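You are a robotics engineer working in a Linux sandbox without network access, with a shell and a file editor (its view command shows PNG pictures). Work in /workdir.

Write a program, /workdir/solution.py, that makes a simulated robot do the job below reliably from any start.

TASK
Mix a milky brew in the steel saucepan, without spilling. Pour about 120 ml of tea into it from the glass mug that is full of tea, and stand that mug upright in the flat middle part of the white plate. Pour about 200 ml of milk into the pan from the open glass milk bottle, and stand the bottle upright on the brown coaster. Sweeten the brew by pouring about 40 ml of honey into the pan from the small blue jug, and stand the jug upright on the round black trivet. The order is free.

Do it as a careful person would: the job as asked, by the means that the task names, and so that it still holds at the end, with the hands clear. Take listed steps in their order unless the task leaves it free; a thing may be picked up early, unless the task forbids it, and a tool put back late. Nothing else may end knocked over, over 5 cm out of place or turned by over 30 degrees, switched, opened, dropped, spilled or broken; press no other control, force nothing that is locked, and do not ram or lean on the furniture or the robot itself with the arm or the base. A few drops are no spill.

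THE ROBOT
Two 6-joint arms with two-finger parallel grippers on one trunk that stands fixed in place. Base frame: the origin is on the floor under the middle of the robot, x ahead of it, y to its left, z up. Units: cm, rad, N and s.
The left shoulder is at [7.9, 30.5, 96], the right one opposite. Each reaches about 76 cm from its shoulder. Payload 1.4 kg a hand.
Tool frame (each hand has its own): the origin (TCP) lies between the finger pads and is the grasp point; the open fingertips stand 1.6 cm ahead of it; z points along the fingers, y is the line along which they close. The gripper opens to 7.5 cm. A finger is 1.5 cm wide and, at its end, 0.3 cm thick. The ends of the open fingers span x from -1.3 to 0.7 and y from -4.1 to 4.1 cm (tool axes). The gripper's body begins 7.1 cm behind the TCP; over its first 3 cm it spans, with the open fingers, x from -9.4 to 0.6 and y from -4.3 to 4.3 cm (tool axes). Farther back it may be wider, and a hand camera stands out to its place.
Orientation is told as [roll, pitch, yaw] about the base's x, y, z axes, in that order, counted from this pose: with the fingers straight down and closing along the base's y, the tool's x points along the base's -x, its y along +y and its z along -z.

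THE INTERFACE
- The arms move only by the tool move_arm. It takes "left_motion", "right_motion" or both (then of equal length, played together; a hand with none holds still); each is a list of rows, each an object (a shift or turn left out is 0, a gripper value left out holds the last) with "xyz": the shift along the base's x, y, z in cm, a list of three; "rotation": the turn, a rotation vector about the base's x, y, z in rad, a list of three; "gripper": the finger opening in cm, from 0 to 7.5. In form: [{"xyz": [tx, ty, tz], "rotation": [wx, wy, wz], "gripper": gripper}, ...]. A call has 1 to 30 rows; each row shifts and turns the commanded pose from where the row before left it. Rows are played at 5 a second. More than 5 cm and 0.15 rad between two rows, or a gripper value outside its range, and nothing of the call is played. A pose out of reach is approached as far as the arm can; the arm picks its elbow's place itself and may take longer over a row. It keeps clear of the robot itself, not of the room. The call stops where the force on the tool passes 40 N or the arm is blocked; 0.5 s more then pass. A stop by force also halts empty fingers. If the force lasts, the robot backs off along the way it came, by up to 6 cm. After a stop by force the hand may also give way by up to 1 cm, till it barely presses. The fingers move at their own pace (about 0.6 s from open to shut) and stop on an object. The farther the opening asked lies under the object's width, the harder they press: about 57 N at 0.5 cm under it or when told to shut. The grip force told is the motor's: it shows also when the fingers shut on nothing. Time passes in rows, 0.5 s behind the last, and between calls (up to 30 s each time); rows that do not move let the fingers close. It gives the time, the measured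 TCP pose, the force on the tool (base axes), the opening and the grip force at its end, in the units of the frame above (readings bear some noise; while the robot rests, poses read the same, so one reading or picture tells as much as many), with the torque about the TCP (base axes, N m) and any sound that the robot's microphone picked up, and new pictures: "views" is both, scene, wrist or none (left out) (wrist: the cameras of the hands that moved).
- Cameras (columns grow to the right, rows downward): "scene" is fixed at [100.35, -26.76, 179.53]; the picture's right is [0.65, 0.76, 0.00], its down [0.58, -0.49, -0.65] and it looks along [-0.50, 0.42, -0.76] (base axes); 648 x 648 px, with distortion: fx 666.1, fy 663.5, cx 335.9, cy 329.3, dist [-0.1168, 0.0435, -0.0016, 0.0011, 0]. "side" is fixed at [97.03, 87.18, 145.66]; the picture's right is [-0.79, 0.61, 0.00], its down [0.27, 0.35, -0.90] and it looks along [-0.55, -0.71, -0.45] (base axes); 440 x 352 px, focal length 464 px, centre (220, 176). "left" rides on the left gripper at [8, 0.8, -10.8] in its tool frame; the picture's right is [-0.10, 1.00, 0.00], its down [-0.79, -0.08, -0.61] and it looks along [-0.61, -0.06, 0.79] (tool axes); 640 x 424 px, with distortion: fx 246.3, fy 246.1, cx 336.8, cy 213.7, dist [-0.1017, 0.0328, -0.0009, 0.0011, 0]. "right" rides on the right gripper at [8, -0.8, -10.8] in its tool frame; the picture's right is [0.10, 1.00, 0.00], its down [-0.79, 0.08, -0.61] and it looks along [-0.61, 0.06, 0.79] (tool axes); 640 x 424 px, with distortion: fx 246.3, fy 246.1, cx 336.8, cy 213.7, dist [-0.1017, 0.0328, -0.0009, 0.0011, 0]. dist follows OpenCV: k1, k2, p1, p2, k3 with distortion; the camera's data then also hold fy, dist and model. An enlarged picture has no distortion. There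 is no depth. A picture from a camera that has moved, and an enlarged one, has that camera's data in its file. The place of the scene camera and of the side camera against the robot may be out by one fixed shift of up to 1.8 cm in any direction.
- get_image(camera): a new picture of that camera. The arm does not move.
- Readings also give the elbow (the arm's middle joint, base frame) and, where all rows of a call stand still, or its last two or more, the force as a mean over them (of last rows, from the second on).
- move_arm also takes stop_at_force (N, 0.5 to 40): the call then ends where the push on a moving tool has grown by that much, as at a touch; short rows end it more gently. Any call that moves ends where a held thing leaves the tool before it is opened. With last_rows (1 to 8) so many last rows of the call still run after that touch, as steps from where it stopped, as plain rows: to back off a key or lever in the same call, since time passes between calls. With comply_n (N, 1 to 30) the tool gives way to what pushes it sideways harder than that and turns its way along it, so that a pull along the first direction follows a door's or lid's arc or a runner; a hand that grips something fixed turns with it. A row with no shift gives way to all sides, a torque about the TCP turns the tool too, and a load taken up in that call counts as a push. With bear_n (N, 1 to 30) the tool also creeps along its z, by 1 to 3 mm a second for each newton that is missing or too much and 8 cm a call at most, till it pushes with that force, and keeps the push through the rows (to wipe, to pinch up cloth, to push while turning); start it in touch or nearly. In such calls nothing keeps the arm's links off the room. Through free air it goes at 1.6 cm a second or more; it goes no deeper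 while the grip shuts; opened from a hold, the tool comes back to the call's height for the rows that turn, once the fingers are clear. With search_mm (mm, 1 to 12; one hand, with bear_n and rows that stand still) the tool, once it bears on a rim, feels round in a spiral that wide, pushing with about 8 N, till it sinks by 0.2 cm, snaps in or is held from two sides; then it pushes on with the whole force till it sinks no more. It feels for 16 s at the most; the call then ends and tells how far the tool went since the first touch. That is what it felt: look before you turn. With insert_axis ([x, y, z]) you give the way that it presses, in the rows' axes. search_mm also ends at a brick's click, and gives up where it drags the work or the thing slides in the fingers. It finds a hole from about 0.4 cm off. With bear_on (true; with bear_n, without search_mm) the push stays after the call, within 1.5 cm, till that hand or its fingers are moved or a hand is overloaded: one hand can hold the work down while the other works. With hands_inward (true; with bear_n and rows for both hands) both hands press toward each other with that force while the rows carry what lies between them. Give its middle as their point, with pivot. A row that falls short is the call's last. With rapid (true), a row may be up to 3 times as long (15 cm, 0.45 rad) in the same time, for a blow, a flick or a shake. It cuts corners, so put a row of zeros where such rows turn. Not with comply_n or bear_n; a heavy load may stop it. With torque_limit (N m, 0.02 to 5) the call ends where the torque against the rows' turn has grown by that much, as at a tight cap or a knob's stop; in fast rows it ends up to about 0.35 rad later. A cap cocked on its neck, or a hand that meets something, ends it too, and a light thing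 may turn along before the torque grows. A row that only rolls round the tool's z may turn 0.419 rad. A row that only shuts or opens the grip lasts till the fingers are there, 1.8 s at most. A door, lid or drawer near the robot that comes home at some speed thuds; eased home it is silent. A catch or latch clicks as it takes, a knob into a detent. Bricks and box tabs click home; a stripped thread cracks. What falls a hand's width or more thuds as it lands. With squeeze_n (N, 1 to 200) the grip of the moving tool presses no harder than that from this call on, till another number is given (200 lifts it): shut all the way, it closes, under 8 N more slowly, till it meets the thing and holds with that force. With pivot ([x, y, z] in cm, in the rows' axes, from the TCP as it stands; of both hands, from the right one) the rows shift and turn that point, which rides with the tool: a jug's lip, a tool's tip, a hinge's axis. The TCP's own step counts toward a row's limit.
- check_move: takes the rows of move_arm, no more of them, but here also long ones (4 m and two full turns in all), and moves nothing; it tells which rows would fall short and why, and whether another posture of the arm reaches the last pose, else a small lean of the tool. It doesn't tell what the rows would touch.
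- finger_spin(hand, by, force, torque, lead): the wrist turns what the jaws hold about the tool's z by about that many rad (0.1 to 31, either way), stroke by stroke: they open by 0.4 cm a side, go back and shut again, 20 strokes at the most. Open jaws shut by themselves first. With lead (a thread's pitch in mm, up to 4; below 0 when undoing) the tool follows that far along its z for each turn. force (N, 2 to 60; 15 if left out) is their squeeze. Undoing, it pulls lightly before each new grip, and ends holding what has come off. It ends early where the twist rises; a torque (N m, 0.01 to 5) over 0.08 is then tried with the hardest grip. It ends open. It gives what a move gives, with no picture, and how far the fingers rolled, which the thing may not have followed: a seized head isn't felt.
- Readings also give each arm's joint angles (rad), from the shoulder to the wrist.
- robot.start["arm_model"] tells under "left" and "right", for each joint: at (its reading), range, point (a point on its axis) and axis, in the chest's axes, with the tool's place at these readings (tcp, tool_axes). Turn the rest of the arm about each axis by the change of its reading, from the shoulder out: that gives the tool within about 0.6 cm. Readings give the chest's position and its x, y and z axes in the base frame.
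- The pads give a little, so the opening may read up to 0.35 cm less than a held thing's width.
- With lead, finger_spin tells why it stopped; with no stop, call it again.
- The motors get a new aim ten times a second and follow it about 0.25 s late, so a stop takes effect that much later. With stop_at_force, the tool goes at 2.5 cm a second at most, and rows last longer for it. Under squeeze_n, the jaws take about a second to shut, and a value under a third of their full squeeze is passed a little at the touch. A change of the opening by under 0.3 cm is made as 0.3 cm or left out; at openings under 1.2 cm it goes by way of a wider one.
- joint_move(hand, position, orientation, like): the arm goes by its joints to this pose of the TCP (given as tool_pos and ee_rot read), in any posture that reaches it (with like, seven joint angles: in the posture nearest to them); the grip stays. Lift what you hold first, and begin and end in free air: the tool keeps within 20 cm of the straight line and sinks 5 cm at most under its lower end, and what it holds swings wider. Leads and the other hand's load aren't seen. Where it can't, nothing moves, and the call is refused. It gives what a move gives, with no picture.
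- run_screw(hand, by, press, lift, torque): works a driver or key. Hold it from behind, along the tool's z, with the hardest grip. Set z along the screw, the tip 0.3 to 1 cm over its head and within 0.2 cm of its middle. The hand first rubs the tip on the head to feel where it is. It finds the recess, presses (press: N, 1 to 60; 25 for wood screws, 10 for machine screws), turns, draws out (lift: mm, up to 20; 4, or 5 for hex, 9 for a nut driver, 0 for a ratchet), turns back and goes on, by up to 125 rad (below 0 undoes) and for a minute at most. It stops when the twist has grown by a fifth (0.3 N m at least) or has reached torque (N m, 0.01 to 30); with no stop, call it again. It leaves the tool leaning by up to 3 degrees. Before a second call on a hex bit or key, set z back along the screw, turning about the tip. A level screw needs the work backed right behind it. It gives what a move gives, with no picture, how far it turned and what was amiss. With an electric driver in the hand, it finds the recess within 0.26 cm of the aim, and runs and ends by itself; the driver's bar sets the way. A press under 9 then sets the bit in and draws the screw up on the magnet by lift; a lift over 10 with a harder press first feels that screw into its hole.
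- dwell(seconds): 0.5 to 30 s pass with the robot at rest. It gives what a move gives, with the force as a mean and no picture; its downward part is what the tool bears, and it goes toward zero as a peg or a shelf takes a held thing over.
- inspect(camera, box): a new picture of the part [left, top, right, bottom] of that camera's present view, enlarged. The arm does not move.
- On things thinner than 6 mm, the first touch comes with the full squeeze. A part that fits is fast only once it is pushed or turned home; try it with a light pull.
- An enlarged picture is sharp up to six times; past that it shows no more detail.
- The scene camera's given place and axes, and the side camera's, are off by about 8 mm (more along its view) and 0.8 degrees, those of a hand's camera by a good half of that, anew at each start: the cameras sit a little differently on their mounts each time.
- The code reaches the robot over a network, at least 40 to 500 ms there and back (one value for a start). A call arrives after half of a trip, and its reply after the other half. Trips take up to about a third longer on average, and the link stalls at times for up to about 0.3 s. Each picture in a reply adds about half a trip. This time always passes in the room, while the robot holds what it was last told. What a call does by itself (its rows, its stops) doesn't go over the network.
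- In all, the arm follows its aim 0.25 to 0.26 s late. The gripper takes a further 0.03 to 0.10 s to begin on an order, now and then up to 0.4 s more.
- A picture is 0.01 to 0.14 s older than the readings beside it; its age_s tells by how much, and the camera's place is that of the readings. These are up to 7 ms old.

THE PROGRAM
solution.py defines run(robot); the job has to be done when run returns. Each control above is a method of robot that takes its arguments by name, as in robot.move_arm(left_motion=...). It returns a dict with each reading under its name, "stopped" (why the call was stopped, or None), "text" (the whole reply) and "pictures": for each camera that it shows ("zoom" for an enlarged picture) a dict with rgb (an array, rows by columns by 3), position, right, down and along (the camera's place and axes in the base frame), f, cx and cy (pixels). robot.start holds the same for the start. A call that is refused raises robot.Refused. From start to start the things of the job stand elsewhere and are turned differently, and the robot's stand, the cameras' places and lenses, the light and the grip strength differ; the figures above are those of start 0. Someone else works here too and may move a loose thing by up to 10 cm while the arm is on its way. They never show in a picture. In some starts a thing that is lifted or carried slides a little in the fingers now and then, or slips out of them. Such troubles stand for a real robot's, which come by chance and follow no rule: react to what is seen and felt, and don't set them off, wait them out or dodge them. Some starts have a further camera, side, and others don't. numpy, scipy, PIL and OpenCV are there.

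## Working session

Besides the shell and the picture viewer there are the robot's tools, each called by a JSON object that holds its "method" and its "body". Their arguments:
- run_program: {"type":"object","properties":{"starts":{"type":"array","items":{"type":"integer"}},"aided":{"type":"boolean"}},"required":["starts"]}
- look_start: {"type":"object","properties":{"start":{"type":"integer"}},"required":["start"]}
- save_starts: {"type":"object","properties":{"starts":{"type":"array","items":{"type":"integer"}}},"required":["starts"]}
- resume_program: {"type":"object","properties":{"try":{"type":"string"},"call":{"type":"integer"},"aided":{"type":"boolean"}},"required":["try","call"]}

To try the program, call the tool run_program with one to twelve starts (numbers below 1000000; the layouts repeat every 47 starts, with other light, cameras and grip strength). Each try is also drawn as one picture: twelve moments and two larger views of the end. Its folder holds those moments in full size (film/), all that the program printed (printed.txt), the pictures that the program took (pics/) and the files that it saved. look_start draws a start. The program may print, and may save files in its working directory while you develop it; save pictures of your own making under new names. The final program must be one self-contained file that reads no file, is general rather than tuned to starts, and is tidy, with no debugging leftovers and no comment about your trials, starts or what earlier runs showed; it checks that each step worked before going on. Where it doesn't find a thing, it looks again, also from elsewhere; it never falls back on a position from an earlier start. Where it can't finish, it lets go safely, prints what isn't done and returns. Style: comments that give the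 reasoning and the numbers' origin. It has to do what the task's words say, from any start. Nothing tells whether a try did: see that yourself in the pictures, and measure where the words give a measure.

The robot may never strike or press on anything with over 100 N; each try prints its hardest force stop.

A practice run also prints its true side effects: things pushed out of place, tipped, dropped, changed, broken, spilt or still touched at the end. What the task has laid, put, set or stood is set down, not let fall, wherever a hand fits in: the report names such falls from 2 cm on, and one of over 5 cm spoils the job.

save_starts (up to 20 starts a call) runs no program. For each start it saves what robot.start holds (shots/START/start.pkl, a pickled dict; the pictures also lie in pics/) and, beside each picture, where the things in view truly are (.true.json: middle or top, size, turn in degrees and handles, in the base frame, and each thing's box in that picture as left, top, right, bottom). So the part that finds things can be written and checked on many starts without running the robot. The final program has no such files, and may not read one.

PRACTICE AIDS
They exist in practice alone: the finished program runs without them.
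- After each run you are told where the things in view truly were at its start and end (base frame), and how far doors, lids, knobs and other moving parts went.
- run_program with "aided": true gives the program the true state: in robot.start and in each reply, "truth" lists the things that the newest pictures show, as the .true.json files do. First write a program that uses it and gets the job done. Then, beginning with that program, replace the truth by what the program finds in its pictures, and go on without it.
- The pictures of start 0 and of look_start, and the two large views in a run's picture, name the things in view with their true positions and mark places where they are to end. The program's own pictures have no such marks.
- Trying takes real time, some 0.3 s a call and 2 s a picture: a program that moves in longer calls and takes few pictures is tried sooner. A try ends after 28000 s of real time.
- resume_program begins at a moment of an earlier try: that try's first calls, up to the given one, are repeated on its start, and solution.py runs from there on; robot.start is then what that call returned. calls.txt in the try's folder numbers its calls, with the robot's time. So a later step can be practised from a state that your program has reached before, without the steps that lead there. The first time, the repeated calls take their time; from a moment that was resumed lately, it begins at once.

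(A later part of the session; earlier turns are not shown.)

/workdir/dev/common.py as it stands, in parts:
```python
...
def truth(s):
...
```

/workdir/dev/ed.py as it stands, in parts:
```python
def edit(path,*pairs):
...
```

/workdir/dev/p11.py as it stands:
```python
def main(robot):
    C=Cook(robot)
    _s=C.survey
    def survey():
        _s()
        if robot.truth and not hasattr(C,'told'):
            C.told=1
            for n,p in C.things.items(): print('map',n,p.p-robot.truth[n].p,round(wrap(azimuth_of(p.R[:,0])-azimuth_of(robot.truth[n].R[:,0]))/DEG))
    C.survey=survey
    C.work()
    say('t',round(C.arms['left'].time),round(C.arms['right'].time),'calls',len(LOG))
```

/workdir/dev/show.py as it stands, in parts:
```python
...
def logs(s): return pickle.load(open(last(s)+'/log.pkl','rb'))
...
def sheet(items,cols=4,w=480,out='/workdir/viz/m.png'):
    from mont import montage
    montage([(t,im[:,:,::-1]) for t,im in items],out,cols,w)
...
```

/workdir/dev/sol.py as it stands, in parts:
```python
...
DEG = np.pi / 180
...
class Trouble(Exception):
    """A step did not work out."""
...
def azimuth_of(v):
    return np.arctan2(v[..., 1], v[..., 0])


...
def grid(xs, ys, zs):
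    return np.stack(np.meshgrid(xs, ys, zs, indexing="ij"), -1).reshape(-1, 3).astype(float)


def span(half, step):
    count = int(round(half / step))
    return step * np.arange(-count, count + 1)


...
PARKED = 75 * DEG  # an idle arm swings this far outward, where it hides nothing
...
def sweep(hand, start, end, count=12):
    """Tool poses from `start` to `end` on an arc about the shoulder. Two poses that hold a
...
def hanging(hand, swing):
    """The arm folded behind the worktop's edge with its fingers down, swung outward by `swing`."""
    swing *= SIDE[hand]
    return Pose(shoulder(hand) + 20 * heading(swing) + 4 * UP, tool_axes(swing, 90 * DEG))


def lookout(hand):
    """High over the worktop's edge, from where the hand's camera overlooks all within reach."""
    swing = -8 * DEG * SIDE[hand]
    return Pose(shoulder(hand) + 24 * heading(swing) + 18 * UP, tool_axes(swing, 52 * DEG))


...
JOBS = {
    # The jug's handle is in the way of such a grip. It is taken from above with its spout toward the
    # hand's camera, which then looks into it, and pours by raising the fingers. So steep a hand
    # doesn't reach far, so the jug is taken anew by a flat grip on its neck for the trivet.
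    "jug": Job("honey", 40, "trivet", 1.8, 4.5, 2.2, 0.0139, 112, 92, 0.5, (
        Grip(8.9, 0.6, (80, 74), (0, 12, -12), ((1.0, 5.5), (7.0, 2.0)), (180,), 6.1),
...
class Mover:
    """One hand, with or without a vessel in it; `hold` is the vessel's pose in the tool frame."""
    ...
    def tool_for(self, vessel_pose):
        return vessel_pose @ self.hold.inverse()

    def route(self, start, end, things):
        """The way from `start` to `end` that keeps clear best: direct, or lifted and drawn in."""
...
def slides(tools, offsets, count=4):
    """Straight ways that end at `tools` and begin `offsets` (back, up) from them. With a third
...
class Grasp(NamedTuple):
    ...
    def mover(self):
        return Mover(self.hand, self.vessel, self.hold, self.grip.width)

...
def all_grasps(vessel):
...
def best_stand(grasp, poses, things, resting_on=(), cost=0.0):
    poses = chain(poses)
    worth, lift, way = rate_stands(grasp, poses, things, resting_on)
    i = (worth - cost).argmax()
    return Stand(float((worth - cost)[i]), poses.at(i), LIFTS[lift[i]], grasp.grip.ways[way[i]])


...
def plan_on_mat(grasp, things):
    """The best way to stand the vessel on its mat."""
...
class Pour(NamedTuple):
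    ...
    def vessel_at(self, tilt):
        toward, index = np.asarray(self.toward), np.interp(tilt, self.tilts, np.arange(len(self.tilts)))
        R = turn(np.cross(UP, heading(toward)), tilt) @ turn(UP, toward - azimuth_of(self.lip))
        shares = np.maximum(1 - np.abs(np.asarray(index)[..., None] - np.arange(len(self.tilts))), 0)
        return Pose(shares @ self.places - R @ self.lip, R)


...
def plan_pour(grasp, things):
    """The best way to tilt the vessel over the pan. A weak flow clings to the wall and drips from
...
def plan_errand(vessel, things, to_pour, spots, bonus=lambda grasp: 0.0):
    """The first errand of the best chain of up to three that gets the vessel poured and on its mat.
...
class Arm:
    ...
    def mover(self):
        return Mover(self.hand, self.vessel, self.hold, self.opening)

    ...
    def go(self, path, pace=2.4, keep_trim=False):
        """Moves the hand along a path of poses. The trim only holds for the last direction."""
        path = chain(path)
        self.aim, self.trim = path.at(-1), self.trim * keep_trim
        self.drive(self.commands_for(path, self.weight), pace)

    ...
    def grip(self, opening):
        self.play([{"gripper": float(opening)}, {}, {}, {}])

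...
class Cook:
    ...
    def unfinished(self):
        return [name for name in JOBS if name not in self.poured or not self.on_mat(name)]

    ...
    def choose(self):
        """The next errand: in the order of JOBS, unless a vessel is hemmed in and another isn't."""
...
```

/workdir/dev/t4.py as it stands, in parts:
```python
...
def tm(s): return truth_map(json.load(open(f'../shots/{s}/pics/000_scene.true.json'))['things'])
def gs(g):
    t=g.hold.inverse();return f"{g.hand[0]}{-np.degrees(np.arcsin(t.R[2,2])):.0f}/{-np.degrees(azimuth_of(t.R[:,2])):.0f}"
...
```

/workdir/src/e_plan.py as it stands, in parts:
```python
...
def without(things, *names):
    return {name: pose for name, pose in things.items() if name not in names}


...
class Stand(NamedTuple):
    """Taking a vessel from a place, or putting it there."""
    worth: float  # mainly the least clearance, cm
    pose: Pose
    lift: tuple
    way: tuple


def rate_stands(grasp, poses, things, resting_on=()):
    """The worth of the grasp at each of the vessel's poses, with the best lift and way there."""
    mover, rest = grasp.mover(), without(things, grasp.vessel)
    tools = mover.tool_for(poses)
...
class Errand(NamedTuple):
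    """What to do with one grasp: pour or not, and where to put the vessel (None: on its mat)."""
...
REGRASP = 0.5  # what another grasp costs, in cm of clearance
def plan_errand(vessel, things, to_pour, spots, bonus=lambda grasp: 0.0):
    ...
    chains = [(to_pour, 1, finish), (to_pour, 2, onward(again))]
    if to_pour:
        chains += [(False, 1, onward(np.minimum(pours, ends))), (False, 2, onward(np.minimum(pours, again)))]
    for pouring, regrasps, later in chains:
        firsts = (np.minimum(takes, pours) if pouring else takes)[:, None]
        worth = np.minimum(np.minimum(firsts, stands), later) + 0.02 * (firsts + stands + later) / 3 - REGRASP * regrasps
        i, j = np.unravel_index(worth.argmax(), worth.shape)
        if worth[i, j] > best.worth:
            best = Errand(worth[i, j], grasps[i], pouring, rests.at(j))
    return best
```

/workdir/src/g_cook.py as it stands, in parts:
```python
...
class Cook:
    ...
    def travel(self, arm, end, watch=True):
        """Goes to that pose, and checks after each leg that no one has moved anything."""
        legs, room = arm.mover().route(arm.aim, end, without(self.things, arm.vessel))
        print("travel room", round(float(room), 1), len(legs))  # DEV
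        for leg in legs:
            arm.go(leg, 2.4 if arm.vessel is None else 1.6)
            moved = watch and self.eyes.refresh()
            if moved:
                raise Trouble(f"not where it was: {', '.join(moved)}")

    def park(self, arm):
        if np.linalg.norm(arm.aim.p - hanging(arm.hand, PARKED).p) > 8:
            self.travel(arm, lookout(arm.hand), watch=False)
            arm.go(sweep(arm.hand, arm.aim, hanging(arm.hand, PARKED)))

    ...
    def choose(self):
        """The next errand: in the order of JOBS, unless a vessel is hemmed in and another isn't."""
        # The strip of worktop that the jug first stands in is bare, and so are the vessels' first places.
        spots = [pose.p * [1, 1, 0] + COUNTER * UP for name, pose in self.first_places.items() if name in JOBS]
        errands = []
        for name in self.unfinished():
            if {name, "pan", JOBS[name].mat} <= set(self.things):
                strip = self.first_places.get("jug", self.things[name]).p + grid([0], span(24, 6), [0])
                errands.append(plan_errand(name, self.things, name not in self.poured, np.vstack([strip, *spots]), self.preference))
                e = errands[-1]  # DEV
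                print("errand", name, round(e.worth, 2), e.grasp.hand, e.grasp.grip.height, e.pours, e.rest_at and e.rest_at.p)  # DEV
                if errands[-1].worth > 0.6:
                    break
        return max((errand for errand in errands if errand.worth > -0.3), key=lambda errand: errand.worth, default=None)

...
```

```bash
cd /workdir/runs; grep -v '^   #' 024_start2/out.txt | cut -c1-150 | head -150
```

```text
resect by ['plate', 'pan', 'jug', 'coaster', 'mug']
hand left [0.07 0.53 1.82] [ 0.34 -0.96 -0.15] [-12.53   2.23   3.45]
resect by ['trivet', 'plate', 'pan', 'jug', 'bottle', 'mug']
hand right [-2.92  1.78  3.03] [ 0.71 -1.48 -0.02] [-13.55  -2.67   4.15]
resect by ['trivet', 'plate', 'pan', 'jug', 'bottle']
travel room 3.0 1
travel room 3.0 1
map trivet [0.64 0.68 0.  ] 90
map plate [0.44 0.35 0.  ] 90
map pan [0.41 0.47 0.  ] 0
map jug [0.25 0.61 0.  ] 1
map bottle [0.41 0.93 0.  ] -89
map coaster [0.3  0.54 0.  ] -96
map mug [0.52 0.48 0.  ] 2
errand jug 0.13 right 8.4 False [40.07 16.2  90.  ]
errand mug 1.26 right 6.0 False [40.07 -7.8  90.  ]
travel room 2.2 1
aim [-1.01  0.63  0.88] [-1.44 -1.58] -2.745974827352795 0.7
home [ 0.12 -0.07  0.12] [-0.23 -0.25] 0.64
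home [-0.09 -0.09  0.01] [-0.06 -0.08] 0.65
home [-0.09  0.11 -0.07] [-0.24  0.06] 0.63
shut mug 6.71
hold mug 0.0 [0.77 0.77] 6.71
hold mug 0.0 [0.76 0.76] 6.71
put mug [40.07 -7.8  90.  ] 2.14
travel room 2.9 1
hold mug 0.0 [0.74 0.74] 6.71
load side [ 0.09 -0.32  0.  ] [-0.06 -1.13] [0.47 0.43] 0.77
down [ 0.22  0.1  -0.03] [-1.01 -0.21] -0.1
travel room 2.4 1
confirm mug scene [-0.14  0.78  0.  ] -1.176609958639846 0.78
errand jug 0.13 right 8.4 False [40.07 16.2  90.  ]
errand mug 1.7 left 6.0 True None
travel room -0.6 3
doubt jug scene 0.1 [-1.04 -1.04 -0.  ] 0.71
not where it was: jug
travel room 3.0 1
resect by ['trivet', 'plate', 'pan', 'jug', 'coaster', 'mug']
hand left [0.01 0.25 1.09] [-0.1   0.62 -0.38] [-12.42   2.66   3.32]
resect by ['trivet', 'plate', 'pan', 'jug', 'bottle', 'mug']
hand right [-2.89  1.92  3.18] [ 0.19 -0.66 -0.2 ] [-13.91  -2.14   2.94]
travel room 3.0 1
travel room 3.0 1
errand jug 0.63 left 8.9 True [40.07 10.2  90.  ]
travel room 2.0 1
aim [-0.75 -0.29 -0.02] [ 4.07 -0.07] -1.4229303886041873 0.98
home [ 0.12  0.12 -0.16] [ 0.07 -0.06] 0.98
home [ 0.02  0.06 -0.27] [-0.46 -0.05] 0.92
home [-0.07  0.05 -0.22] [-0.28 -0.  ] 0.82
shut jug 5.95
hold jug [-0.1  -0.01  0.02] [ 0.13 -0.23  0.41] 0.91 5.95
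hold jug [-0.12 -0.    0.04] [ 0.13 -0.29  0.75] 0.93 5.95
pour jug 1.09
travel room 1.9 1
hold jug [-0.15 -0.04  0.12] [ 0.82 -0.25  0.67] 0.95 5.95
load scene [-0.29 -0.61  0.17] [-13.63  -2.81] [-14.55  -2.03] 0.9
hold jug [-0.18 -0.1   0.18] [ 0.99 -0.54  0.83] 1.0 5.95
amber 57 57.6 0.0
hold jug [-0.2  -0.1   0.16] [ 1.09 -0.59  1.38] 0.99 5.95
amber 59 59.5 0.0
hold jug [-0.22 -0.12  0.21] [ 1.31 -0.53  1.46] 1.0 5.95
amber 61 61.2 0.0
hold jug [-0.22 -0.13  0.21] [ 1.49 -0.45  1.27] 0.99 5.95
amber 63 62.9 0.0
hold jug [-0.23 -0.14  0.28] [ 1.67 -0.3   0.75] 0.95 5.95
amber 65 65.1 0.23
hold jug [-0.28 -0.14  0.26] [ 1.67 -0.6   0.62] 0.89 5.95
amber 67 67.4 0.53
hold jug [-0.28 -0.14  0.26] [ 1.67 -0.6   0.62] 0.47 5.95
hold jug [-0.28 -0.14  0.26] [ 1.67 -0.6   0.62] 0.44 5.95
top jug 84.4 read 86.3
jug top 84.4
hold jug [-0.19 -0.15  0.18] [ 1.48 -0.23  0.39] 0.96 5.95
put jug [40.07 10.2  90.  ] 2.14
travel room 1.3 1
doubt coaster scene 0.65 [ 0.14 -0.09  0.  ] 0.59
hold jug [-0.11 -0.12  0.1 ] [1.08 0.01 0.35] 0.89 5.95
load scene [0.12 0.74 0.  ] [-1.32  0.1 ] [-0.4   0.07] 0.78
down [-0.05 -0.04 -0.14] [-0.89  0.7 ] -4.6
travel room 3.0 1
confirm jug scene [-0.12  0.03  0.  ] 0.7302661597010334 0.83
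errand jug 2.12 right 8.4 False None
travel room -0.5 3
doubt mug scene 0.38 [-0.77  0.38  0.  ] 1.0
not where it was: mug
travel room 3.0 1
resect by ['trivet', 'plate', 'pan', 'coaster', 'mug', 'jug']
hand left [ 0.29 -0.    1.23] [-0.37  0.51 -0.38] [-12.32   2.71   3.83]
resect by ['trivet', 'plate', 'pan', 'bottle', 'mug', 'jug']
hand right [-2.58  1.93  3.31] [ 0.08 -0.78 -0.17] [-13.74  -2.04   3.33]
travel room 3.0 1
travel room 3.0 1
errand jug 2.03 right 8.4 False None
travel room -0.5 3
aim [-1.58  1.01 -0.04] [-0.68 -3.54] -0.04463005066408329 1.0
home [0.01 0.01 0.11] [-0.01 -0.05] 1.02
home [ 0.28 -0.22  0.13] [-0.01  0.01] 0.99
home [ 0.14 -0.1   0.13] [0.06 0.23] 1.03
shut jug 6.08
hold jug [ 0.03 -0.08 -0.08] [ 0.18  0.19 -0.29] 1.14 6.08
hold jug [ 0.03 -0.09 -0.1 ] [ 0.28  0.28 -0.36] 1.15 6.08
put jug [70.74 -7.16 91.8 ] 2.07
travel room 0.9 3
doubt mug side 0.65 [ 0.32 -0.44  0.  ] 1.0
hold jug [ 0.01 -0.07 -0.  ] [ 0.32  0.15 -0.51] 1.19 6.08
load scene [-0.02 -0.17  0.  ] [ 1.14 -0.96] [-0.99 -0.14] 0.62
down [0.55 0.04 0.47] [-1.89 -0.32] -1.8
travel room 3.0 1
confirm jug scene [-0.3   0.87  0.  ] -1.1481190868876876 0.8
errand mug 2.06 left 6.0 True None
travel room 3.0 1
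aim [-0.04 -0.58  1.  ] [-1.94  1.48] -1.3415775103899654 0.84
home [0.15 0.22 0.09] [-0.31  0.12] 0.83
home [-0.05  0.07  0.06] [-0.13 -0.1 ] 0.84
home [-0.58  0.36 -0.25] [-0.19  0.17] 0.77
shut mug 7.18
hold mug 0.45 [0.73 0.63] 7.15
hold mug 0.45 [0.73 0.63] 7.15
pour mug 1.89
travel room 2.3 3
hold mug 0.0 [0.65 0.65] 7.15
load scene [-0.04  0.33  0.  ] [1.04 2.64] [-0.18 -0.45] 0.93
hold mug 0.0 [0.66 0.63] 7.15
gauge mug 205 204
hold mug 0.05 [0.61 0.36] 7.15
top mug 60.6 read 60.1
hold mug 0.0 [0.63 0.63] 7.15
gauge mug 138 163
hold mug 0.5 [0.78 0.48] 7.15
top mug 70.9 read 70.3
hold mug -0.05 [0.66 0.51] 7.15
gauge mug 87 93
hold mug 0.5 [0.78 0.45] 7.15
top mug 72.0 read 71.4
hold mug 0.75 [0.64 0.43] 7.15
gauge mug 85 102
hold mug 0.5 [0.78 0.36] 7.15
top mug 76.2 read 75.9
hold mug 0.0 [0.68 0.63] 7.12
gauge mug 85 55
mug 204 -> 149 bias 4.3
hold mug 0.0 [0.69 0.64] 7.12
put mug [ 49.55 -20.5   90.8 ] 2.2
travel room 2.6 3
hold mug 0.5 [0.72 0.54] 7.12
load scene [ 0.29 -0.28  0.  ] [1.08 0.21] [ 0.24 -0.39] 0.74
down [ 0.12 -0.33 -0.14] [-0.88  1.2 ] -2.3
travel room 3.0 1
confirm mug scene [-0.04  0.05  0.  ] -3.36482698373805 0.75
errand bottle 1.31 left 10.8 True None
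```

```bash
cd /workdir/runs; head -45 024_start6/out.txt | cut -c1-170
```

```text
   #1 t=2.6 left n=10 [24.99 36.45 99.68] F [ 0.  -0.4 -2.4] w 7.5 0.1 
   #2 t=5.8 left n=13 [ 11.23  49.54 100.05] F [ 1.1 -0.8 -0.2] w 7.5 0.0 
   #3 t=8.4 right n=10 [ 25.74 -30.07  99.64] F [ 0.2 -0.5 -2. ] w 7.5 0.1 
   #4 t=11.8 right n=14 [ 11.28 -49.28 100.02] F [-0.4  3.6 -2.4] w 7.5 0.1 
   #19 t=24.3 left n=18 [ 29.51  26.6  113.5 ] F [ 0.5  1.4 -1.1] w 7.5 0.1 
   #20 t=28.5 right n=18 [ 29.54 -26.66 113.75] F [-0.6 -0.9 -2.9] w 7.5 0.0 
resect by ['plate', 'pan', 'jug', 'bottle', 'coaster', 'mug']
hand left [ 2.74  1.37 -1.08] [-0.84  1.7   0.06] [-12.54   2.79   4.12]
resect by ['trivet', 'plate', 'pan', 'jug', 'bottle', 'mug']
hand right [-1.56 -3.04  0.72] [-0.87  0.64 -0.03] [-13.65  -2.58   3.98]
resect by ['trivet', 'plate', 'pan', 'jug']
travel room 3.0 1
   #36 t=39.9 left n=4 [ 29.76  26.24 114.08] F [ 0.1 -0.7 -1.2] w 7.5 0.1 
   #37 t=44.1 left n=18 [ 11.34  48.79 100.53] F [ 0.1 -3.6 -1.4] w 7.5 0.1 
travel room 3.0 1
   #38 t=45.5 right n=4 [ 29.7  -26.24 113.27] F [-1.7 -0.5 -2.5] w 7.5 0.2 
   #39 t=49.8 right n=18 [ 11.07 -48.93  99.57] F [1.  0.7 1.5] w 7.5 0.0 
map trivet [ 0.88 -0.1   0.  ] 90
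map plate [ 0.68 -0.33  0.  ] 90
map pan [ 0.83 -0.08  0.  ] 0
map jug [0.61 0.08 0.  ] 0
map bottle [0.82 0.76 0.  ] 89
map coaster [0.57 0.58 0.  ] -108
map mug [ 0.85 -0.19  0.  ] 0
errand jug 0.13 right 8.4 False [40.88 18.69 90.  ]
errand mug 1.57 left 6.0 True None
travel room -1.3 3
   #41 t=65.6 left n=4 [ 11.27  48.69 102.15] F [ 0.2 -2.3 -1.6] w 7.5 0.0 
   #43 t=70.4 left n=19 [ 43.14  37.8  100.44] F [-4.7  1.2 -2.1] w 7.5 0.0 
   #44 t=74.9 left n=19 [ 44.52   2.63 102.37] F [-3.7  8.8 -3.7] w 7.5 0.0 
doubt pan scene 0.29 [-0.68 -0.53  0.  ] 0.96
doubt mug scene 0.45 [-1.05  0.05  0.  ] 1.0
not where it was: pan, mug
   #54 t=83.3 left n=4 [ 44.57   2.6  102.38] F [-2.5  4.3 -1.1] w 7.5 0.0 
   #55 t=86.3 left n=12 [ 36.97  -0.97 104.34] F [-0.1 10.1 -4.2] w 7.5 0.0 
travel room 3.0 1
   #56 t=90.5 left n=18 [ 30.06  26.16 114.01] F [-1.4 -1.7 -5.4] w 7.5 0.1 
   #57 t=94.7 left n=18 [ 11.43  49.04 100.5 ] F [1.2 1.5 1.8] w 7.5 0.1 
   #59 t=99.3 left n=18 [ 29.76  26.07 113.97] F [-1.   2.  -4.8] w 7.5 0.0 
   #60 t=103.5 right n=18 [ 29.51 -26.17 113.08] F [ 1.2 -0.5  0.9] w 7.5 0.0 
resect by ['plate', 'pan', 'jug', 'bottle', 'coaster', 'mug']
hand left [ 2.53  1.15 -1.33] [-0.07  0.76  0.01] [-12.75   2.82   3.69]
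resect by ['trivet', 'plate', 'pan', 'jug', 'bottle', 'mug']
hand right [-2.1  -3.74 -0.05] [-1.16 -0.12  0.04] [-13.43  -2.56   4.58]
travel room 3.0 1
```

```bash
cd /workdir/runs; grep -v '^   #' 024_start2/out.txt | cut -c1-150 | tail -n +151; cd ../dev; python3 show.py 2 "gauge" 5 330 x
```

```text
travel room 3.0 1
aim [ 1.26 -0.83 -0.55] [-2.71  1.35] -2.43889801735847 0.53
home [-0.26  0.3  -0.04] [-0.12 -0.1 ] 0.67
home [ 0.03 -0.07  0.29] [ 0.26 -0.01] 0.56
home [-0.33  0.23 -0.4 ] [ 0.11 -0.01] 0.62
shut bottle 6.94
hold bottle 0.0 [0.99 0.99] 6.94
hold bottle 0.0 [0.99 0.99] 6.94
pour bottle 1.25
travel room 3.0 3
hold bottle 0.0 [0.98 0.98] 6.94
load scene [-0.36 -0.11  0.01] [-0.58 -1.32] [-0.28  0.02] 0.89
hold bottle 0.0 [1. 1.] 6.94
gauge bottle 355 366
hold bottle -0.05 [0.96 0.85] 6.94
top bottle 82.4 read 81.7
hold bottle 0.0 [0.97 0.97] 6.94
gauge bottle 256 262
hold bottle 0.0 [0.95 0.95] 6.94
top bottle 87.6 read 86.5
hold bottle 0.0 [0.95 0.92] 6.94
gauge bottle 169 281
hold bottle 0.0 [0.94 0.94] 6.94
top bottle 95.9 read 95.5
hold bottle 0.05 [0.99 0.78] 6.94
gauge bottle 170 242
hold bottle 0.0 [0.97 0.97] 6.94
top bottle 100.0 read 99.6
hold bottle 0.05 [0.97 0.65] 6.94
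gauge bottle 168 242
hold bottle 0.0 [0.93 0.91] 6.94
top bottle 100.0 read 98.8
hold bottle 0.0 [0.93 0.91] 6.94
gauge bottle 168 241
bottle 366 -> 125 bias 20.8
hold bottle 0.0 [0.93 0.92] 6.94
put bottle [42.8 32.2 90.6] 2.12
travel room 2.4 3
hold bottle 0.05 [0.93 0.72] 6.92
load scene [-0.07  0.11  0.02] [-3.92  0.97] [-2.54 -0.57] 0.54
load side [-0.13  0.22  0.02] [-3.93 -0.33] [-2.54 -0.57] 0.42
down [ 0.64  0.1  -0.05] [-1.27 -0.11] -2.7
travel room 3.0 1
confirm bottle scene [0.09 0.13 0.  ] -0.9357554644998602 0.62
t 913 476 calls 555
```

View /workdir/viz/m.png

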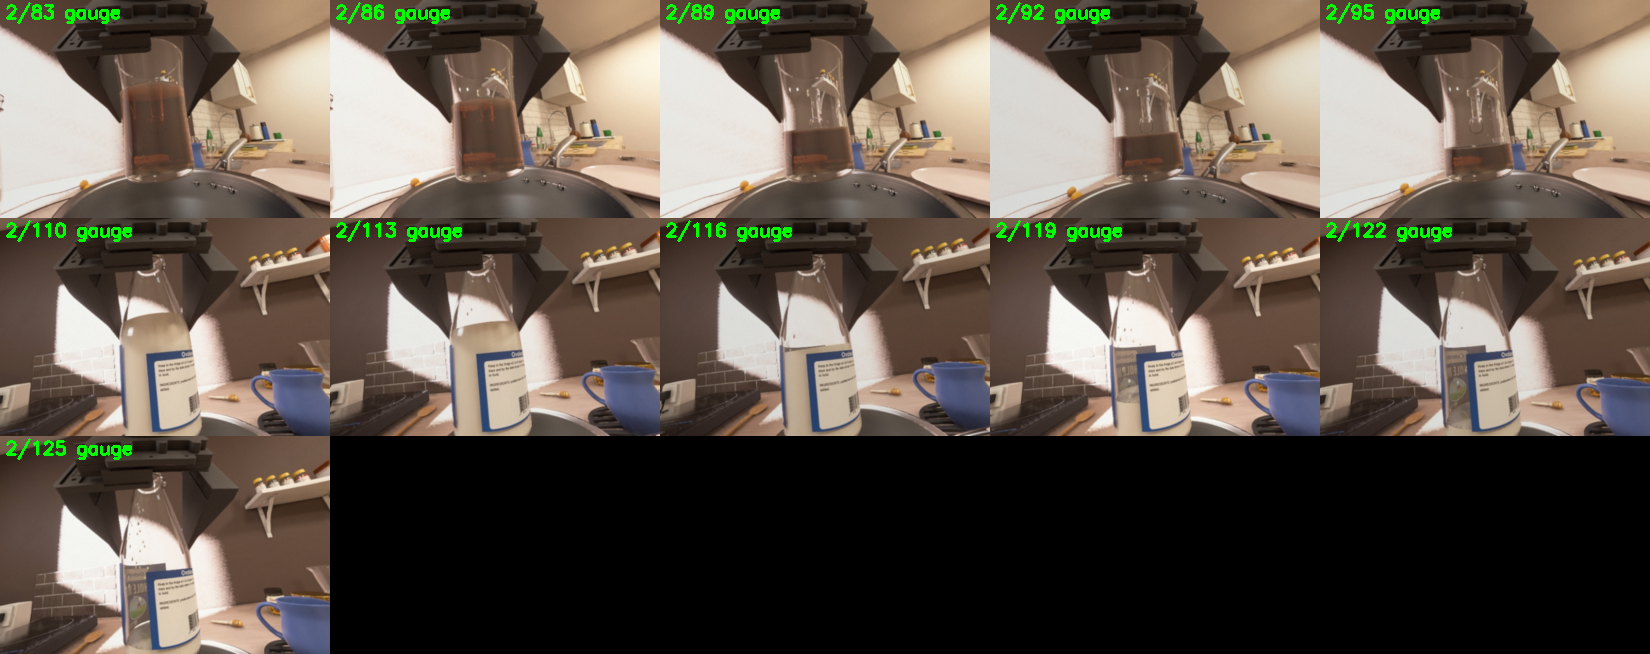

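```bash
cd /workdir/dev; export OMP_NUM_THREADS=1 OPENBLAS_NUM_THREADS=1; cat > t21.py <<'E'
from show import *
L,V=logs(2)
items=[]
for i,d in enumerate(V):
    if d['name']=='mug' and d['tag'] in('shut','hold') and i>70 and i not in (82,85,88,91,94):
        im=cv2.imdecode(d['jpg'],1)[::-1,::-1,::-1][150:424,200:420];items.append((f"{i} {d['tag']}",cv2.resize(im,None,fx=1.2,fy=1.2)))
items=items[:7]
for i in (110,113,116,119,122):
    d=V[i];im=cv2.imdecode(d['jpg'],1)[::-1,::-1,::-1][150:424,200:420];items.append((f"{i} {d['tag']}",cv2.resize(im,None,fx=1.2,fy=1.2)))
sheet(items,6,264)
E
python3 t21.py
```

```text
(no output)
```

View /workdir/viz/m.png

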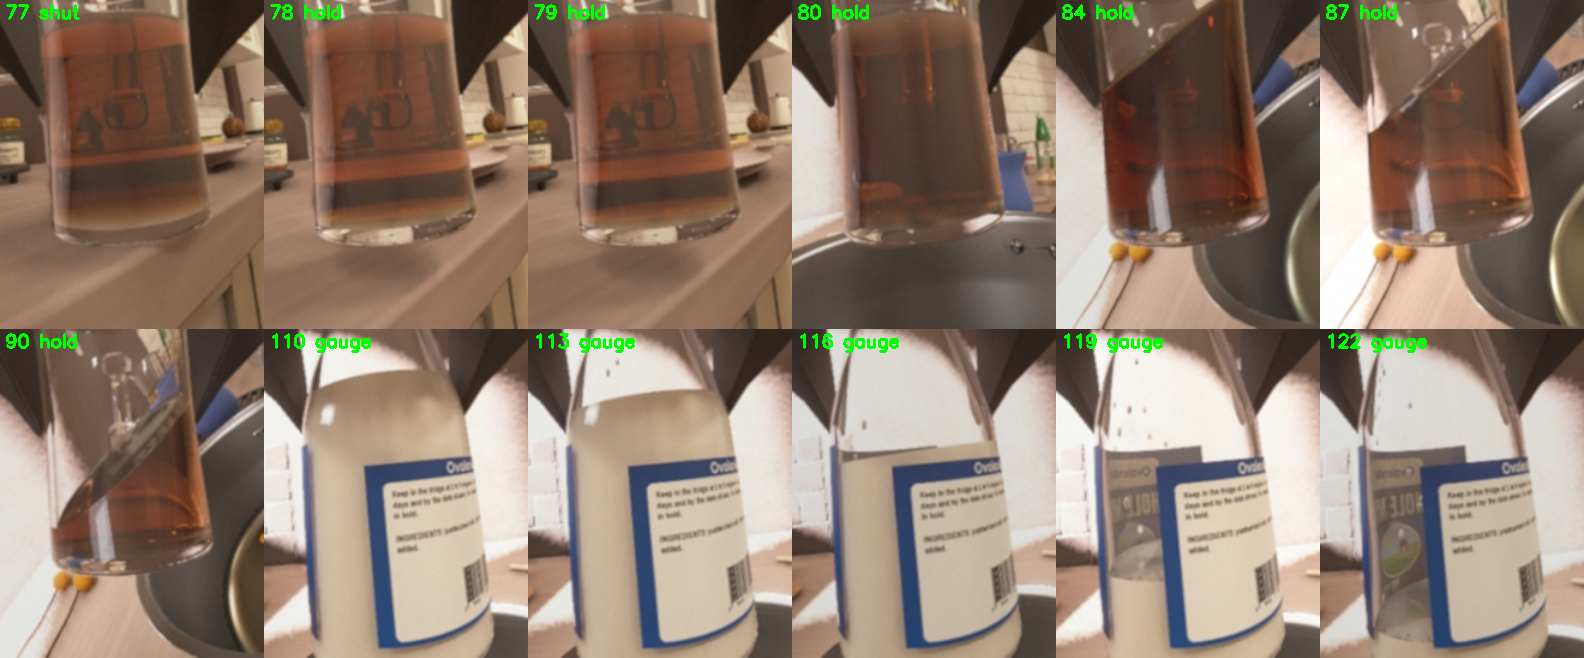

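```bash
cd /workdir/dev; export OMP_NUM_THREADS=1 OPENBLAS_NUM_THREADS=1; cat truthmap.py | head -20; cat > t22.py <<'E'
from sol import *
from truthmap import *
import sys,time,builtins
np.set_printoptions(precision=1,suppress=True,linewidth=200)
import sol
sol.print=lambda *a,**k:None
def sim(s):
    C=Cook.__new__(Cook);C.things=T=dict(truth(s));C.first_places=dict(T);C.poured=set();C.failures=[];out=[];t0=time.time();worst=9
    for _ in range(10):
        e=C.choose()
        if e is None: break
        g=e.grasp;n=g.vessel;h=g.hand;m=g.mover();st=best_stand(g,T[n],T,[JOBS[n].mat]);goal=m.tool_for(st.pose)
        rooms=[Mover(h).route(lookout(h),slides(goal,st.way).at(0),T)[1]]
        at=slides(goal,st.lift).at(0);del T[n]
        if e.pours:
            P=plan_pour(g,T);to=m.tool_for(P.vessel_at(P.tilts[0]));rooms.append(m.route(at,to,T)[1]);at=to;C.poured.add(n)
        st=plan_on_mat(g,T) if e.rest_at is None else best_stand(g,e.rest_at,T);goal=m.tool_for(st.pose)
        rooms.append(m.route(at,slides(goal,st.lift).at(0),T)[1]);T[n]=st.pose
        rooms.append(Mover(h).route(slides(goal,st.way).at(0),lookout(h),T)[1])
        out.append(f"{n[0]}{h[0].upper()}{'p' if e.pours else ''}{'' if e.rest_at is None else '>'} {e.worth:.1f}"+(f" {np.array(rooms,float)}" if min(rooms)<1 else ''))
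    print(s,' | '.join(out),C.unfinished() or '',f'{time.time()-t0:.0f}s',flush=True)
for s in eval(sys.argv[1]): sim(s)
E
grep -n "def " truthmap.py
```

```text
NAMES={'glass mug':'mug','steel saucepan':'pan','glass milk bottle':'bottle','milk jug':'jug','white plate':'plate','coaster':'coaster','trivet':'trivet'}
def truth_map(truth):
    T={}
    for t in truth:
        n=NAMES.get(t['name'])
        if not n or n in T: continue
        c=np.array(t.get('centre',t.get('top')),float);y=np.radians(t['yaw'])
        c=c-heading(y)*{'mug':1.2,'pan':9.2,'jug':1.85}.get(n,0);c[2]=t['foot_top_z'][0] if 'foot_top_z' in t else 90
        T[n]=upright(c,y)
    return T
2:def truth_map(truth):
```

```bash
cd /workdir/dev; export OMP_NUM_THREADS=1 OPENBLAS_NUM_THREADS=1; head -12 t4.py; ls ../shots/3 ../shots/3/pics
```

```text
from sol import *
import json,sys,time
exec(open('truthmap.py').read())
np.set_printoptions(precision=1,suppress=True,linewidth=200)
def tm(s): return truth_map(json.load(open(f'../shots/{s}/pics/000_scene.true.json'))['things'])
def gs(g):
    t=g.hold.inverse();return f"{g.hand[0]}{-np.degrees(np.arcsin(t.R[2,2])):.0f}/{-np.degrees(azimuth_of(t.R[:,2])):.0f}"
if __name__=='__main__':
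  for s in eval(sys.argv[1]):
    T=tm(s);T0=dict(T);out=f'{s:2d}';t0=time.time()
    for v in sys.argv[2].split(','):
        todo=True;spots=np.vstack([T0['jug'].p+grid([0],span(24,6),[0]),T0['mug'].p,T0['mug'].p-[6,0,0]])
../shots/3:
pics
start.pkl

../shots/3/pics:
000_left.json
000_left.png
000_left.true.json
000_right.json
000_right.png
000_right.true.json
000_scene.json
000_scene.png
000_scene.true.json
000_side.json
000_side.png
000_side.true.json
```

```bash
cd /workdir/dev; export OMP_NUM_THREADS=1 OPENBLAS_NUM_THREADS=1; sed -i 's/^from truthmap import \*/from t4 import tm as truth/' t22.py; (timeout 560 python3 t22.py "range(0,47,2)" > o1.txt 2>&1 &) ; timeout 560 python3 t22.py "range(1,47,2)" > o2.txt 2>&1; sleep 5; cat o1.txt o2.txt | sort -n
```

```text
0 jLp> 0.8 | jR 1.9 | mLp 1.6 | bLp 1.5  22s
1 mRp 1.3 | bLp 0.9 ['jug'] 34s
2 mLp 1.6 | bLp 1.3 | jR> 0.1 | jLp> 0.6 | jR 2.1  56s
3 jLp> 0.8 | jR 2.1 | mLp 1.6 | bLp 1.6  26s
4 mLp 1.6 | bLp 0.9 ['jug'] 34s
5 mLp 1.6 | bLp 1.3 ['jug'] 42s
6 mLp 1.6 | bLp 1.5 | jR> 0.3 | jLp> 0.8 | jR 1.9 [3.  1.  1.5]  48s
7 mLp 1.5 | bLp 1.3 | jR> 0.1 | jLp> 0.6 | jR 2.2  50s
8 mRp 1.7 | bRp> 0.4 | bL 2.2 | jRp> -0.2 | jR 2.1  46s
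9 mLp 1.6 | bLp 1.6 | jR> 0.2 | jLp> 0.7 | jR 1.4  42s
10 mLp> 1.1 | mR 2.2 | bLp 1.3 | jR> 0.1 | jLp> 0.6 | jR 2.1  59s
11 mLp 1.6 | bLp 0.9 ['jug'] 27s
12 mLp 1.6 | bLp 1.0 ['jug'] 32s
13 jLp> 0.7 | jR 1.9 | mLp 1.6 | bLp 1.5  21s
14 mLp> 1.1 | mR 2.1 | bLp 0.9 ['jug'] 42s
15 mLp 1.6 | bLp 1.5 | jR> 0.3 | jLp> 0.8 | jR 1.9  49s
16 mLp 1.6 | bLp 1.4 | jR> 0.2 | jLp> 0.7 [1.9 0.8 2.1 3. ] | jR 2.1  47s
17 mRp 1.7 | bL> 0.4 | bRp 0.9 ['jug'] 47s
18 mLp 1.6 | bLp 0.9 ['jug'] 30s
19 mLp 1.6 | bLp 1.5 | jR> 0.3 | jLp> 0.8 | jR 1.9  46s
20 mLp 1.6 | bLp 1.3 ['jug'] 36s
21 mLp 1.6 | bLp 1.2 | jLp> 0.3 | jR 1.9 [3.  0.3 2.5]  35s
22 mLp 1.6 | bLp 1.5 | jR> 0.3 | jLp> 0.8 | jR 1.9  48s
23 mRp 1.8 | bLp 0.9 ['jug'] 34s
24 mLp 1.6 | bLp 1.4 | jR> 0.2 | jLp> 0.7 | jR 2.1  47s
25 mRp 1.7 | bLp 0.3 ['jug'] 33s
27 mLp 1.6 | bLp 1.5 | jR> 0.3 | jLp> 0.8 | jR 1.9  47s
```

```bash
cd /workdir/dev; export OMP_NUM_THREADS=1 OPENBLAS_NUM_THREADS=1; cat > t23.py <<'E'
from t4 import *
G=all_grasps('jug')
for s in eval(sys.argv[1]):
    T=tm(s);j=T['jug'];spots=np.vstack([j.p+grid([0],span(24,6),[0]),T['mug'].p,T['bottle'].p])
    tk=np.array([best_stand(g,j,T).worth for g in G]);steep=np.array([bool(g.grip.pours) for g in G])
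    po=np.array([plan_pour(g,T).worth if g.grip.pours else -9 for g in G]);en=np.array([plan_on_mat(g,T).worth for g in G])
    e=plan_errand('jug',T,True,spots)
    print(s,'jug',j.p[:2],round(azimuth_of(j.R[:,0])/DEG),'pan',T['pan'].p[:2],f"take any {tk.max():.1f} {gs(G[tk.argmax()])} steep {tk[steep].max():.1f} pour {po.max():.1f} {gs(G[po.argmax()])} both {np.minimum(tk,po).max():.1f} end {en.max():.1f} -> {e.worth:.1f} {gs(e.grasp)} {e.pours}",flush=True)
E
(timeout 560 python3 t23.py "range(0,47,2)" > o1.txt 2>&1 &) ; timeout 560 python3 t23.py "range(1,47,2)" > o2.txt 2>&1; sleep 15; cat o1.txt o2.txt | sort -n
```

```text
0 jug [39.5 21.2] 63 pan [57.  25.2] take any 2.2 r18/-0 steep 2.0 pour 1.2 l80/12 both 1.2 end 2.2 -> 0.8 l80/12 True
1 jug [38.7 -9.3] -98 pan [57.   5.2] take any 2.1 l55/-30 steep -4.0 pour 0.3 l74/12 both -4.0 end 2.2 -> -0.7 l55/-30 False
2 jug [39.8 15.6] 78 pan [57.  15.2] take any 2.2 r18/25 steep -2.1 pour 1.1 l80/12 both -2.1 end 2.1 -> 0.1 r18/25 False
3 jug [34.  24.9] 73 pan [52.  25.2] take any 2.2 r18/-0 steep 1.9 pour 1.3 l80/12 both 1.3 end 2.2 -> 0.8 l80/12 True
4 jug [45.1 29.4] 115 pan [62.  30.2] take any 2.1 l70/150 steep -4.5 pour 0.9 l80/12 both -4.5 end -0.1 -> -1.1 l55/150 False
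5 jug [42.  7.] -110 pan [57.  15.2] take any 2.2 r18/-160 steep -0.0 pour 1.1 l80/12 both -0.3 end 2.1 -> 0.1 l55/-30 False
6 jug [40.3 18.6] 105 pan [57.  25.2] take any 2.1 r18/25 steep -3.5 pour 1.2 l80/12 both -3.5 end 2.1 -> 0.3 r18/25 False
7 jug [41.3 11. ] 80 pan [57.  15.2] take any 2.2 r55/30 steep -4.7 pour 1.1 l80/12 both -4.7 end 2.1 -> 0.1 r18/25 False
8 jug [ 38.3 -11.2] 70 pan [57.  -4.8] take any 2.2 r70/30 steep 2.1 pour 0.3 r74/-12 both 0.3 end 2.1 -> -0.2 r74/-12 True
9 jug [39.2 24.1] 93 pan [57.  30.2] take any 2.2 r18/25 steep -1.1 pour 1.2 l80/12 both -1.1 end 1.9 -> 0.2 r18/25 False
10 jug [40.1 13.1] 115 pan [57.  15.2] take any 2.2 l70/150 steep -7.8 pour 1.1 l80/12 both -7.8 end 2.1 -> 0.1 r18/25 False
11 jug [43.1 32.3] -81 pan [62.  30.2] take any 2.0 l55/-30 steep 0.8 pour 0.9 l80/12 both 0.5 end -0.1 -> -0.6 l80/-12 True
12 jug [43.2 21.6] -90 pan [62.  25.2] take any 2.1 r26/-160 steep 1.8 pour 0.7 l80/12 both 0.6 end 0.0 -> -0.5 l80/-12 True
13 jug [40. 26.] 78 pan [57.  25.2] take any 2.2 r18/25 steep 1.4 pour 1.2 l80/12 both 1.2 end 2.2 -> 0.7 l80/12 True
14 jug [43.3 21.2] -76 pan [62.  20.2] take any 2.1 r18/-160 steep 2.0 pour 0.3 l74/12 both -0.0 end 1.4 -> -0.5 l74/12 True
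15 jug [42. 17.] -110 pan [57.  25.2] take any 2.2 r18/-160 steep -1.0 pour 1.2 l80/12 both -1.0 end 2.2 -> 0.3 l55/-30 False
16 jug [42. 12.] -110 pan [57.  20.2] take any 2.2 r18/-160 steep -0.1 pour 1.2 l80/12 both -0.3 end 2.2 -> 0.2 l55/-30 False
17 jug [40.9 -6.4] -101 pan [57.  -4.8] take any 2.1 r70/-150 steep -4.4 pour 0.3 r74/-12 both -4.4 end 2.1 -> -0.7 l55/-30 False
18 jug [45.6 19.6] -103 pan [62.  20.2] take any 2.2 r18/-160 steep -1.9 pour 0.3 l74/12 both -1.9 end 1.4 -> -0.7 r18/-160 False
19 jug [39.9 19.6] 69 pan [57.  25.2] take any 2.2 r18/25 steep 1.0 pour 1.2 l80/12 both 0.7 end 2.2 -> 0.3 r18/-0 False
20 jug [42.  7.] -110 pan [57.  15.2] take any 2.2 r18/-160 steep -0.0 pour 1.1 l80/12 both -0.3 end 2.1 -> 0.1 l55/-30 False
21 jug [38.7 25.2] -83 pan [57.  25.2] take any 2.1 r18/-160 steep 2.0 pour 1.2 l80/12 both 0.8 end 2.2 -> 0.3 l80/-12 True
22 jug [42. 17.] -110 pan [57.  25.2] take any 2.2 r18/-160 steep -1.0 pour 1.2 l80/12 both -1.0 end 2.1 -> 0.3 l55/-30 False
23 jug [42. -3.] -110 pan [57.   5.2] take any 2.2 r70/-150 steep -5.7 pour 0.3 l74/12 both -5.7 end 2.1 -> -0.7 l55/-30 False
24 jug [39.4 19.1] 92 pan [57.  20.2] take any 2.2 r18/25 steep -2.1 pour 1.2 l80/12 both -2.1 end 2.2 -> 0.2 r18/25 False
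25 jug [ 42. -13.] -110 pan [57.  -4.8] take any 2.1 r70/-150 steep -9.5 pour 0.3 r74/-12 both -9.0 end 2.1 -> -0.7 l26/-25 False
26 jug [41.6 22.3] -85 pan [57.  25.2] take any 2.1 r18/-160 steep 2.0 pour 1.2 l80/12 both 0.8 end 2.2 -> 0.3 l80/-12 True
27 jug [39.2 27.1] 100 pan [57.  25.2] take any 2.1 r18/25 steep -1.2 pour 1.2 l80/12 both -1.2 end 2.1 -> 0.3 r18/25 False
28 jug [ 33.4 -17.2] -2 pan [52.  -9.8] take any 2.2 r18/-25 steep 2.1 pour 1.3 r80/-12 both 1.3 end 2.1 -> 0.8 r80/-12 True
29 jug [42.  7.] -110 pan [57.  15.2] take any 2.2 r18/-160 steep -0.0 pour 1.1 l80/12 both -0.3 end 2.1 -> 0.1 l55/-30 False
30 jug [42. 22.] -110 pan [57.  30.2] take any 2.2 r18/-160 steep -1.7 pour 1.2 l80/12 both -1.7 end 1.9 -> 0.2 r26/-160 False
31 jug [42. 22.] -110 pan [57.  30.2] take any 2.2 r18/-160 steep -1.7 pour 1.2 l80/12 both -1.7 end 1.9 -> 0.2 r26/-160 False
32 jug [42.  7.] -110 pan [57.  15.2] take any 2.2 r18/-160 steep -0.0 pour 1.1 l80/12 both -0.3 end 2.1 -> 0.1 l55/-30 False
33 jug [40.9 29.6] -116 pan [57.  30.2] take any 2.2 r18/180 steep -2.4 pour 1.2 l80/12 both -2.4 end 1.9 -> 0.2 r18/-160 False
34 jug [40.5 29.1] -85 pan [57.  25.2] take any 2.1 r18/-160 steep 1.6 pour 1.2 l80/12 both 0.8 end 2.2 -> 0.3 l80/-12 True
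35 jug [44.5 25.8] 90 pan [62.  30.2] take any 2.2 r18/25 steep -2.5 pour 0.9 l80/12 both -2.5 end -0.1 -> -1.0 r18/25 False
36 jug [38.4  7.8] 0 pan [57.  15.2] take any 2.2 l70/30 steep 2.1 pour 1.1 l80/12 both 1.1 end 2.1 -> 0.6 l80/12 True
37 jug [42.  12.8] -86 pan [57.  15.2] take any 2.1 r18/-160 steep 2.0 pour 1.1 l80/12 both 0.8 end 2.1 -> 0.3 l80/-12 True
38 jug [39.6 18.4] 93 pan [57.  15.2] take any 2.2 r18/25 steep -2.4 pour 1.1 l80/12 both -2.4 end 2.1 -> 0.1 r18/25 False
39 jug [ 37. -18.] -110 pan [52.  -9.8] take any 2.1 r70/-150 steep -4.3 pour 1.3 r80/-12 both -4.3 end 2.1 -> 0.3 l26/-25 False
40 jug [42. 17.] -110 pan [57.  25.2] take any 2.2 r18/-160 steep -1.0 pour 1.2 l80/12 both -1.0 end 2.2 -> 0.3 l55/-30 False
41 jug [42. 12.] -110 pan [57.  20.2] take any 2.2 r18/-160 steep -0.1 pour 1.2 l80/12 both -0.3 end 1.3 -> -0.4 l55/-30 False
42 jug [41.3  6.3] -84 pan [57.   5.2] take any 2.1 l70/-30 steep 2.1 pour 0.3 l74/12 both 0.3 end 2.1 -> -0.2 l74/12 True
43 jug [39.1 25.5] 78 pan [57.  30.2] take any 2.2 r18/25 steep 1.4 pour 1.2 l80/12 both 1.2 end 1.9 -> 0.7 l80/12 True
44 jug [43.5 25.9] -71 pan [62.  25.2] take any 2.1 r18/-160 steep 2.0 pour 0.7 l80/12 both 0.7 end 0.8 -> 0.1 l80/-0 True
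45 jug [41.5 20.5] -169 pan [57.  25.2] take any 2.2 l70/-150 steep -9.9 pour 1.2 l80/12 both -9.0 end 2.2 -> -0.2 r18/180 False
46 jug [40.2 -8.2] -102 pan [57.  -4.8] take any 2.1 r70/-150 steep -4.6 pour 0.3 r74/-12 both -4.6 end 2.1 -> -0.7 l18/-25 False
```

```bash
cd /workdir/dev; export OMP_NUM_THREADS=1 OPENBLAS_NUM_THREADS=1; python3 - <<'E'
from ed import edit
edit('e_plan.py',
('''    worth: float
    grasp: Grasp
    pours: bool
    rest_at: Pose = None
''','''    worth: float
    grasp: Grasp
    pours: bool
    rest_at: Pose = None
    regrasps: int = 0  # how many further errands the vessel will need

    def tightest(self):
        return self.worth + REGRASP * self.regrasps
'''),
('best = Errand(worth[i, j], grasps[i], pouring, rests.at(j))','best = Errand(worth[i, j], grasps[i], pouring, rests.at(j), regrasps)'))
edit('g_cook.py',
('''                if errands[-1].worth > 0.6:
                    break
        return max((errand for errand in errands if errand.worth > -0.3), key=lambda errand: errand.worth, default=None)''',
'''                if errands[-1].tightest() > -0.3:
                    break
        return max((errand for errand in errands if errand.tightest() > -0.9), key=Errand.tightest, default=None)'''),
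('''        legs, room = arm.mover().route(arm.aim, end, without(self.things, arm.vessel))
        print("travel room", round(float(room), 1), len(legs))  # DEV
''','''        if self.is_parked(arm):
            arm.go(sweep(arm.hand, arm.aim, lookout(arm.hand)))
        legs, room = arm.mover().route(arm.aim, end, without(self.things, arm.vessel))
        print("travel room", round(float(room), 1), len(legs))  # DEV
        if watch and room < 0:
            raise Trouble(f"the {arm.hand} arm finds no clear way")
'''),
('''    def park(self, arm):
        if np.linalg.norm(arm.aim.p - hanging(arm.hand, PARKED).p) > 8:''','''    @staticmethod
    def is_parked(arm):
        return np.linalg.norm(arm.aim.p - hanging(arm.hand, PARKED).p) < 8

    def park(self, arm):
        if not self.is_parked(arm):'''))
E
./build.sh spy.py p11.py; sed -i 's/{e.worth:.1f}"/{e.tightest():.1f}"/' t22.py;  (python3 t22.py "range(0,47,2)" > o1.txt 2>&1 &) ; python3 t22.py "range(1,47,2)" > o2.txt 2>&1; sleep 25; cat o1.txt o2.txt | sort -n
```

```text
Still running in the background as job /tmp/bash_jobs.1000/9db3b8531693 (pid 6163).
```

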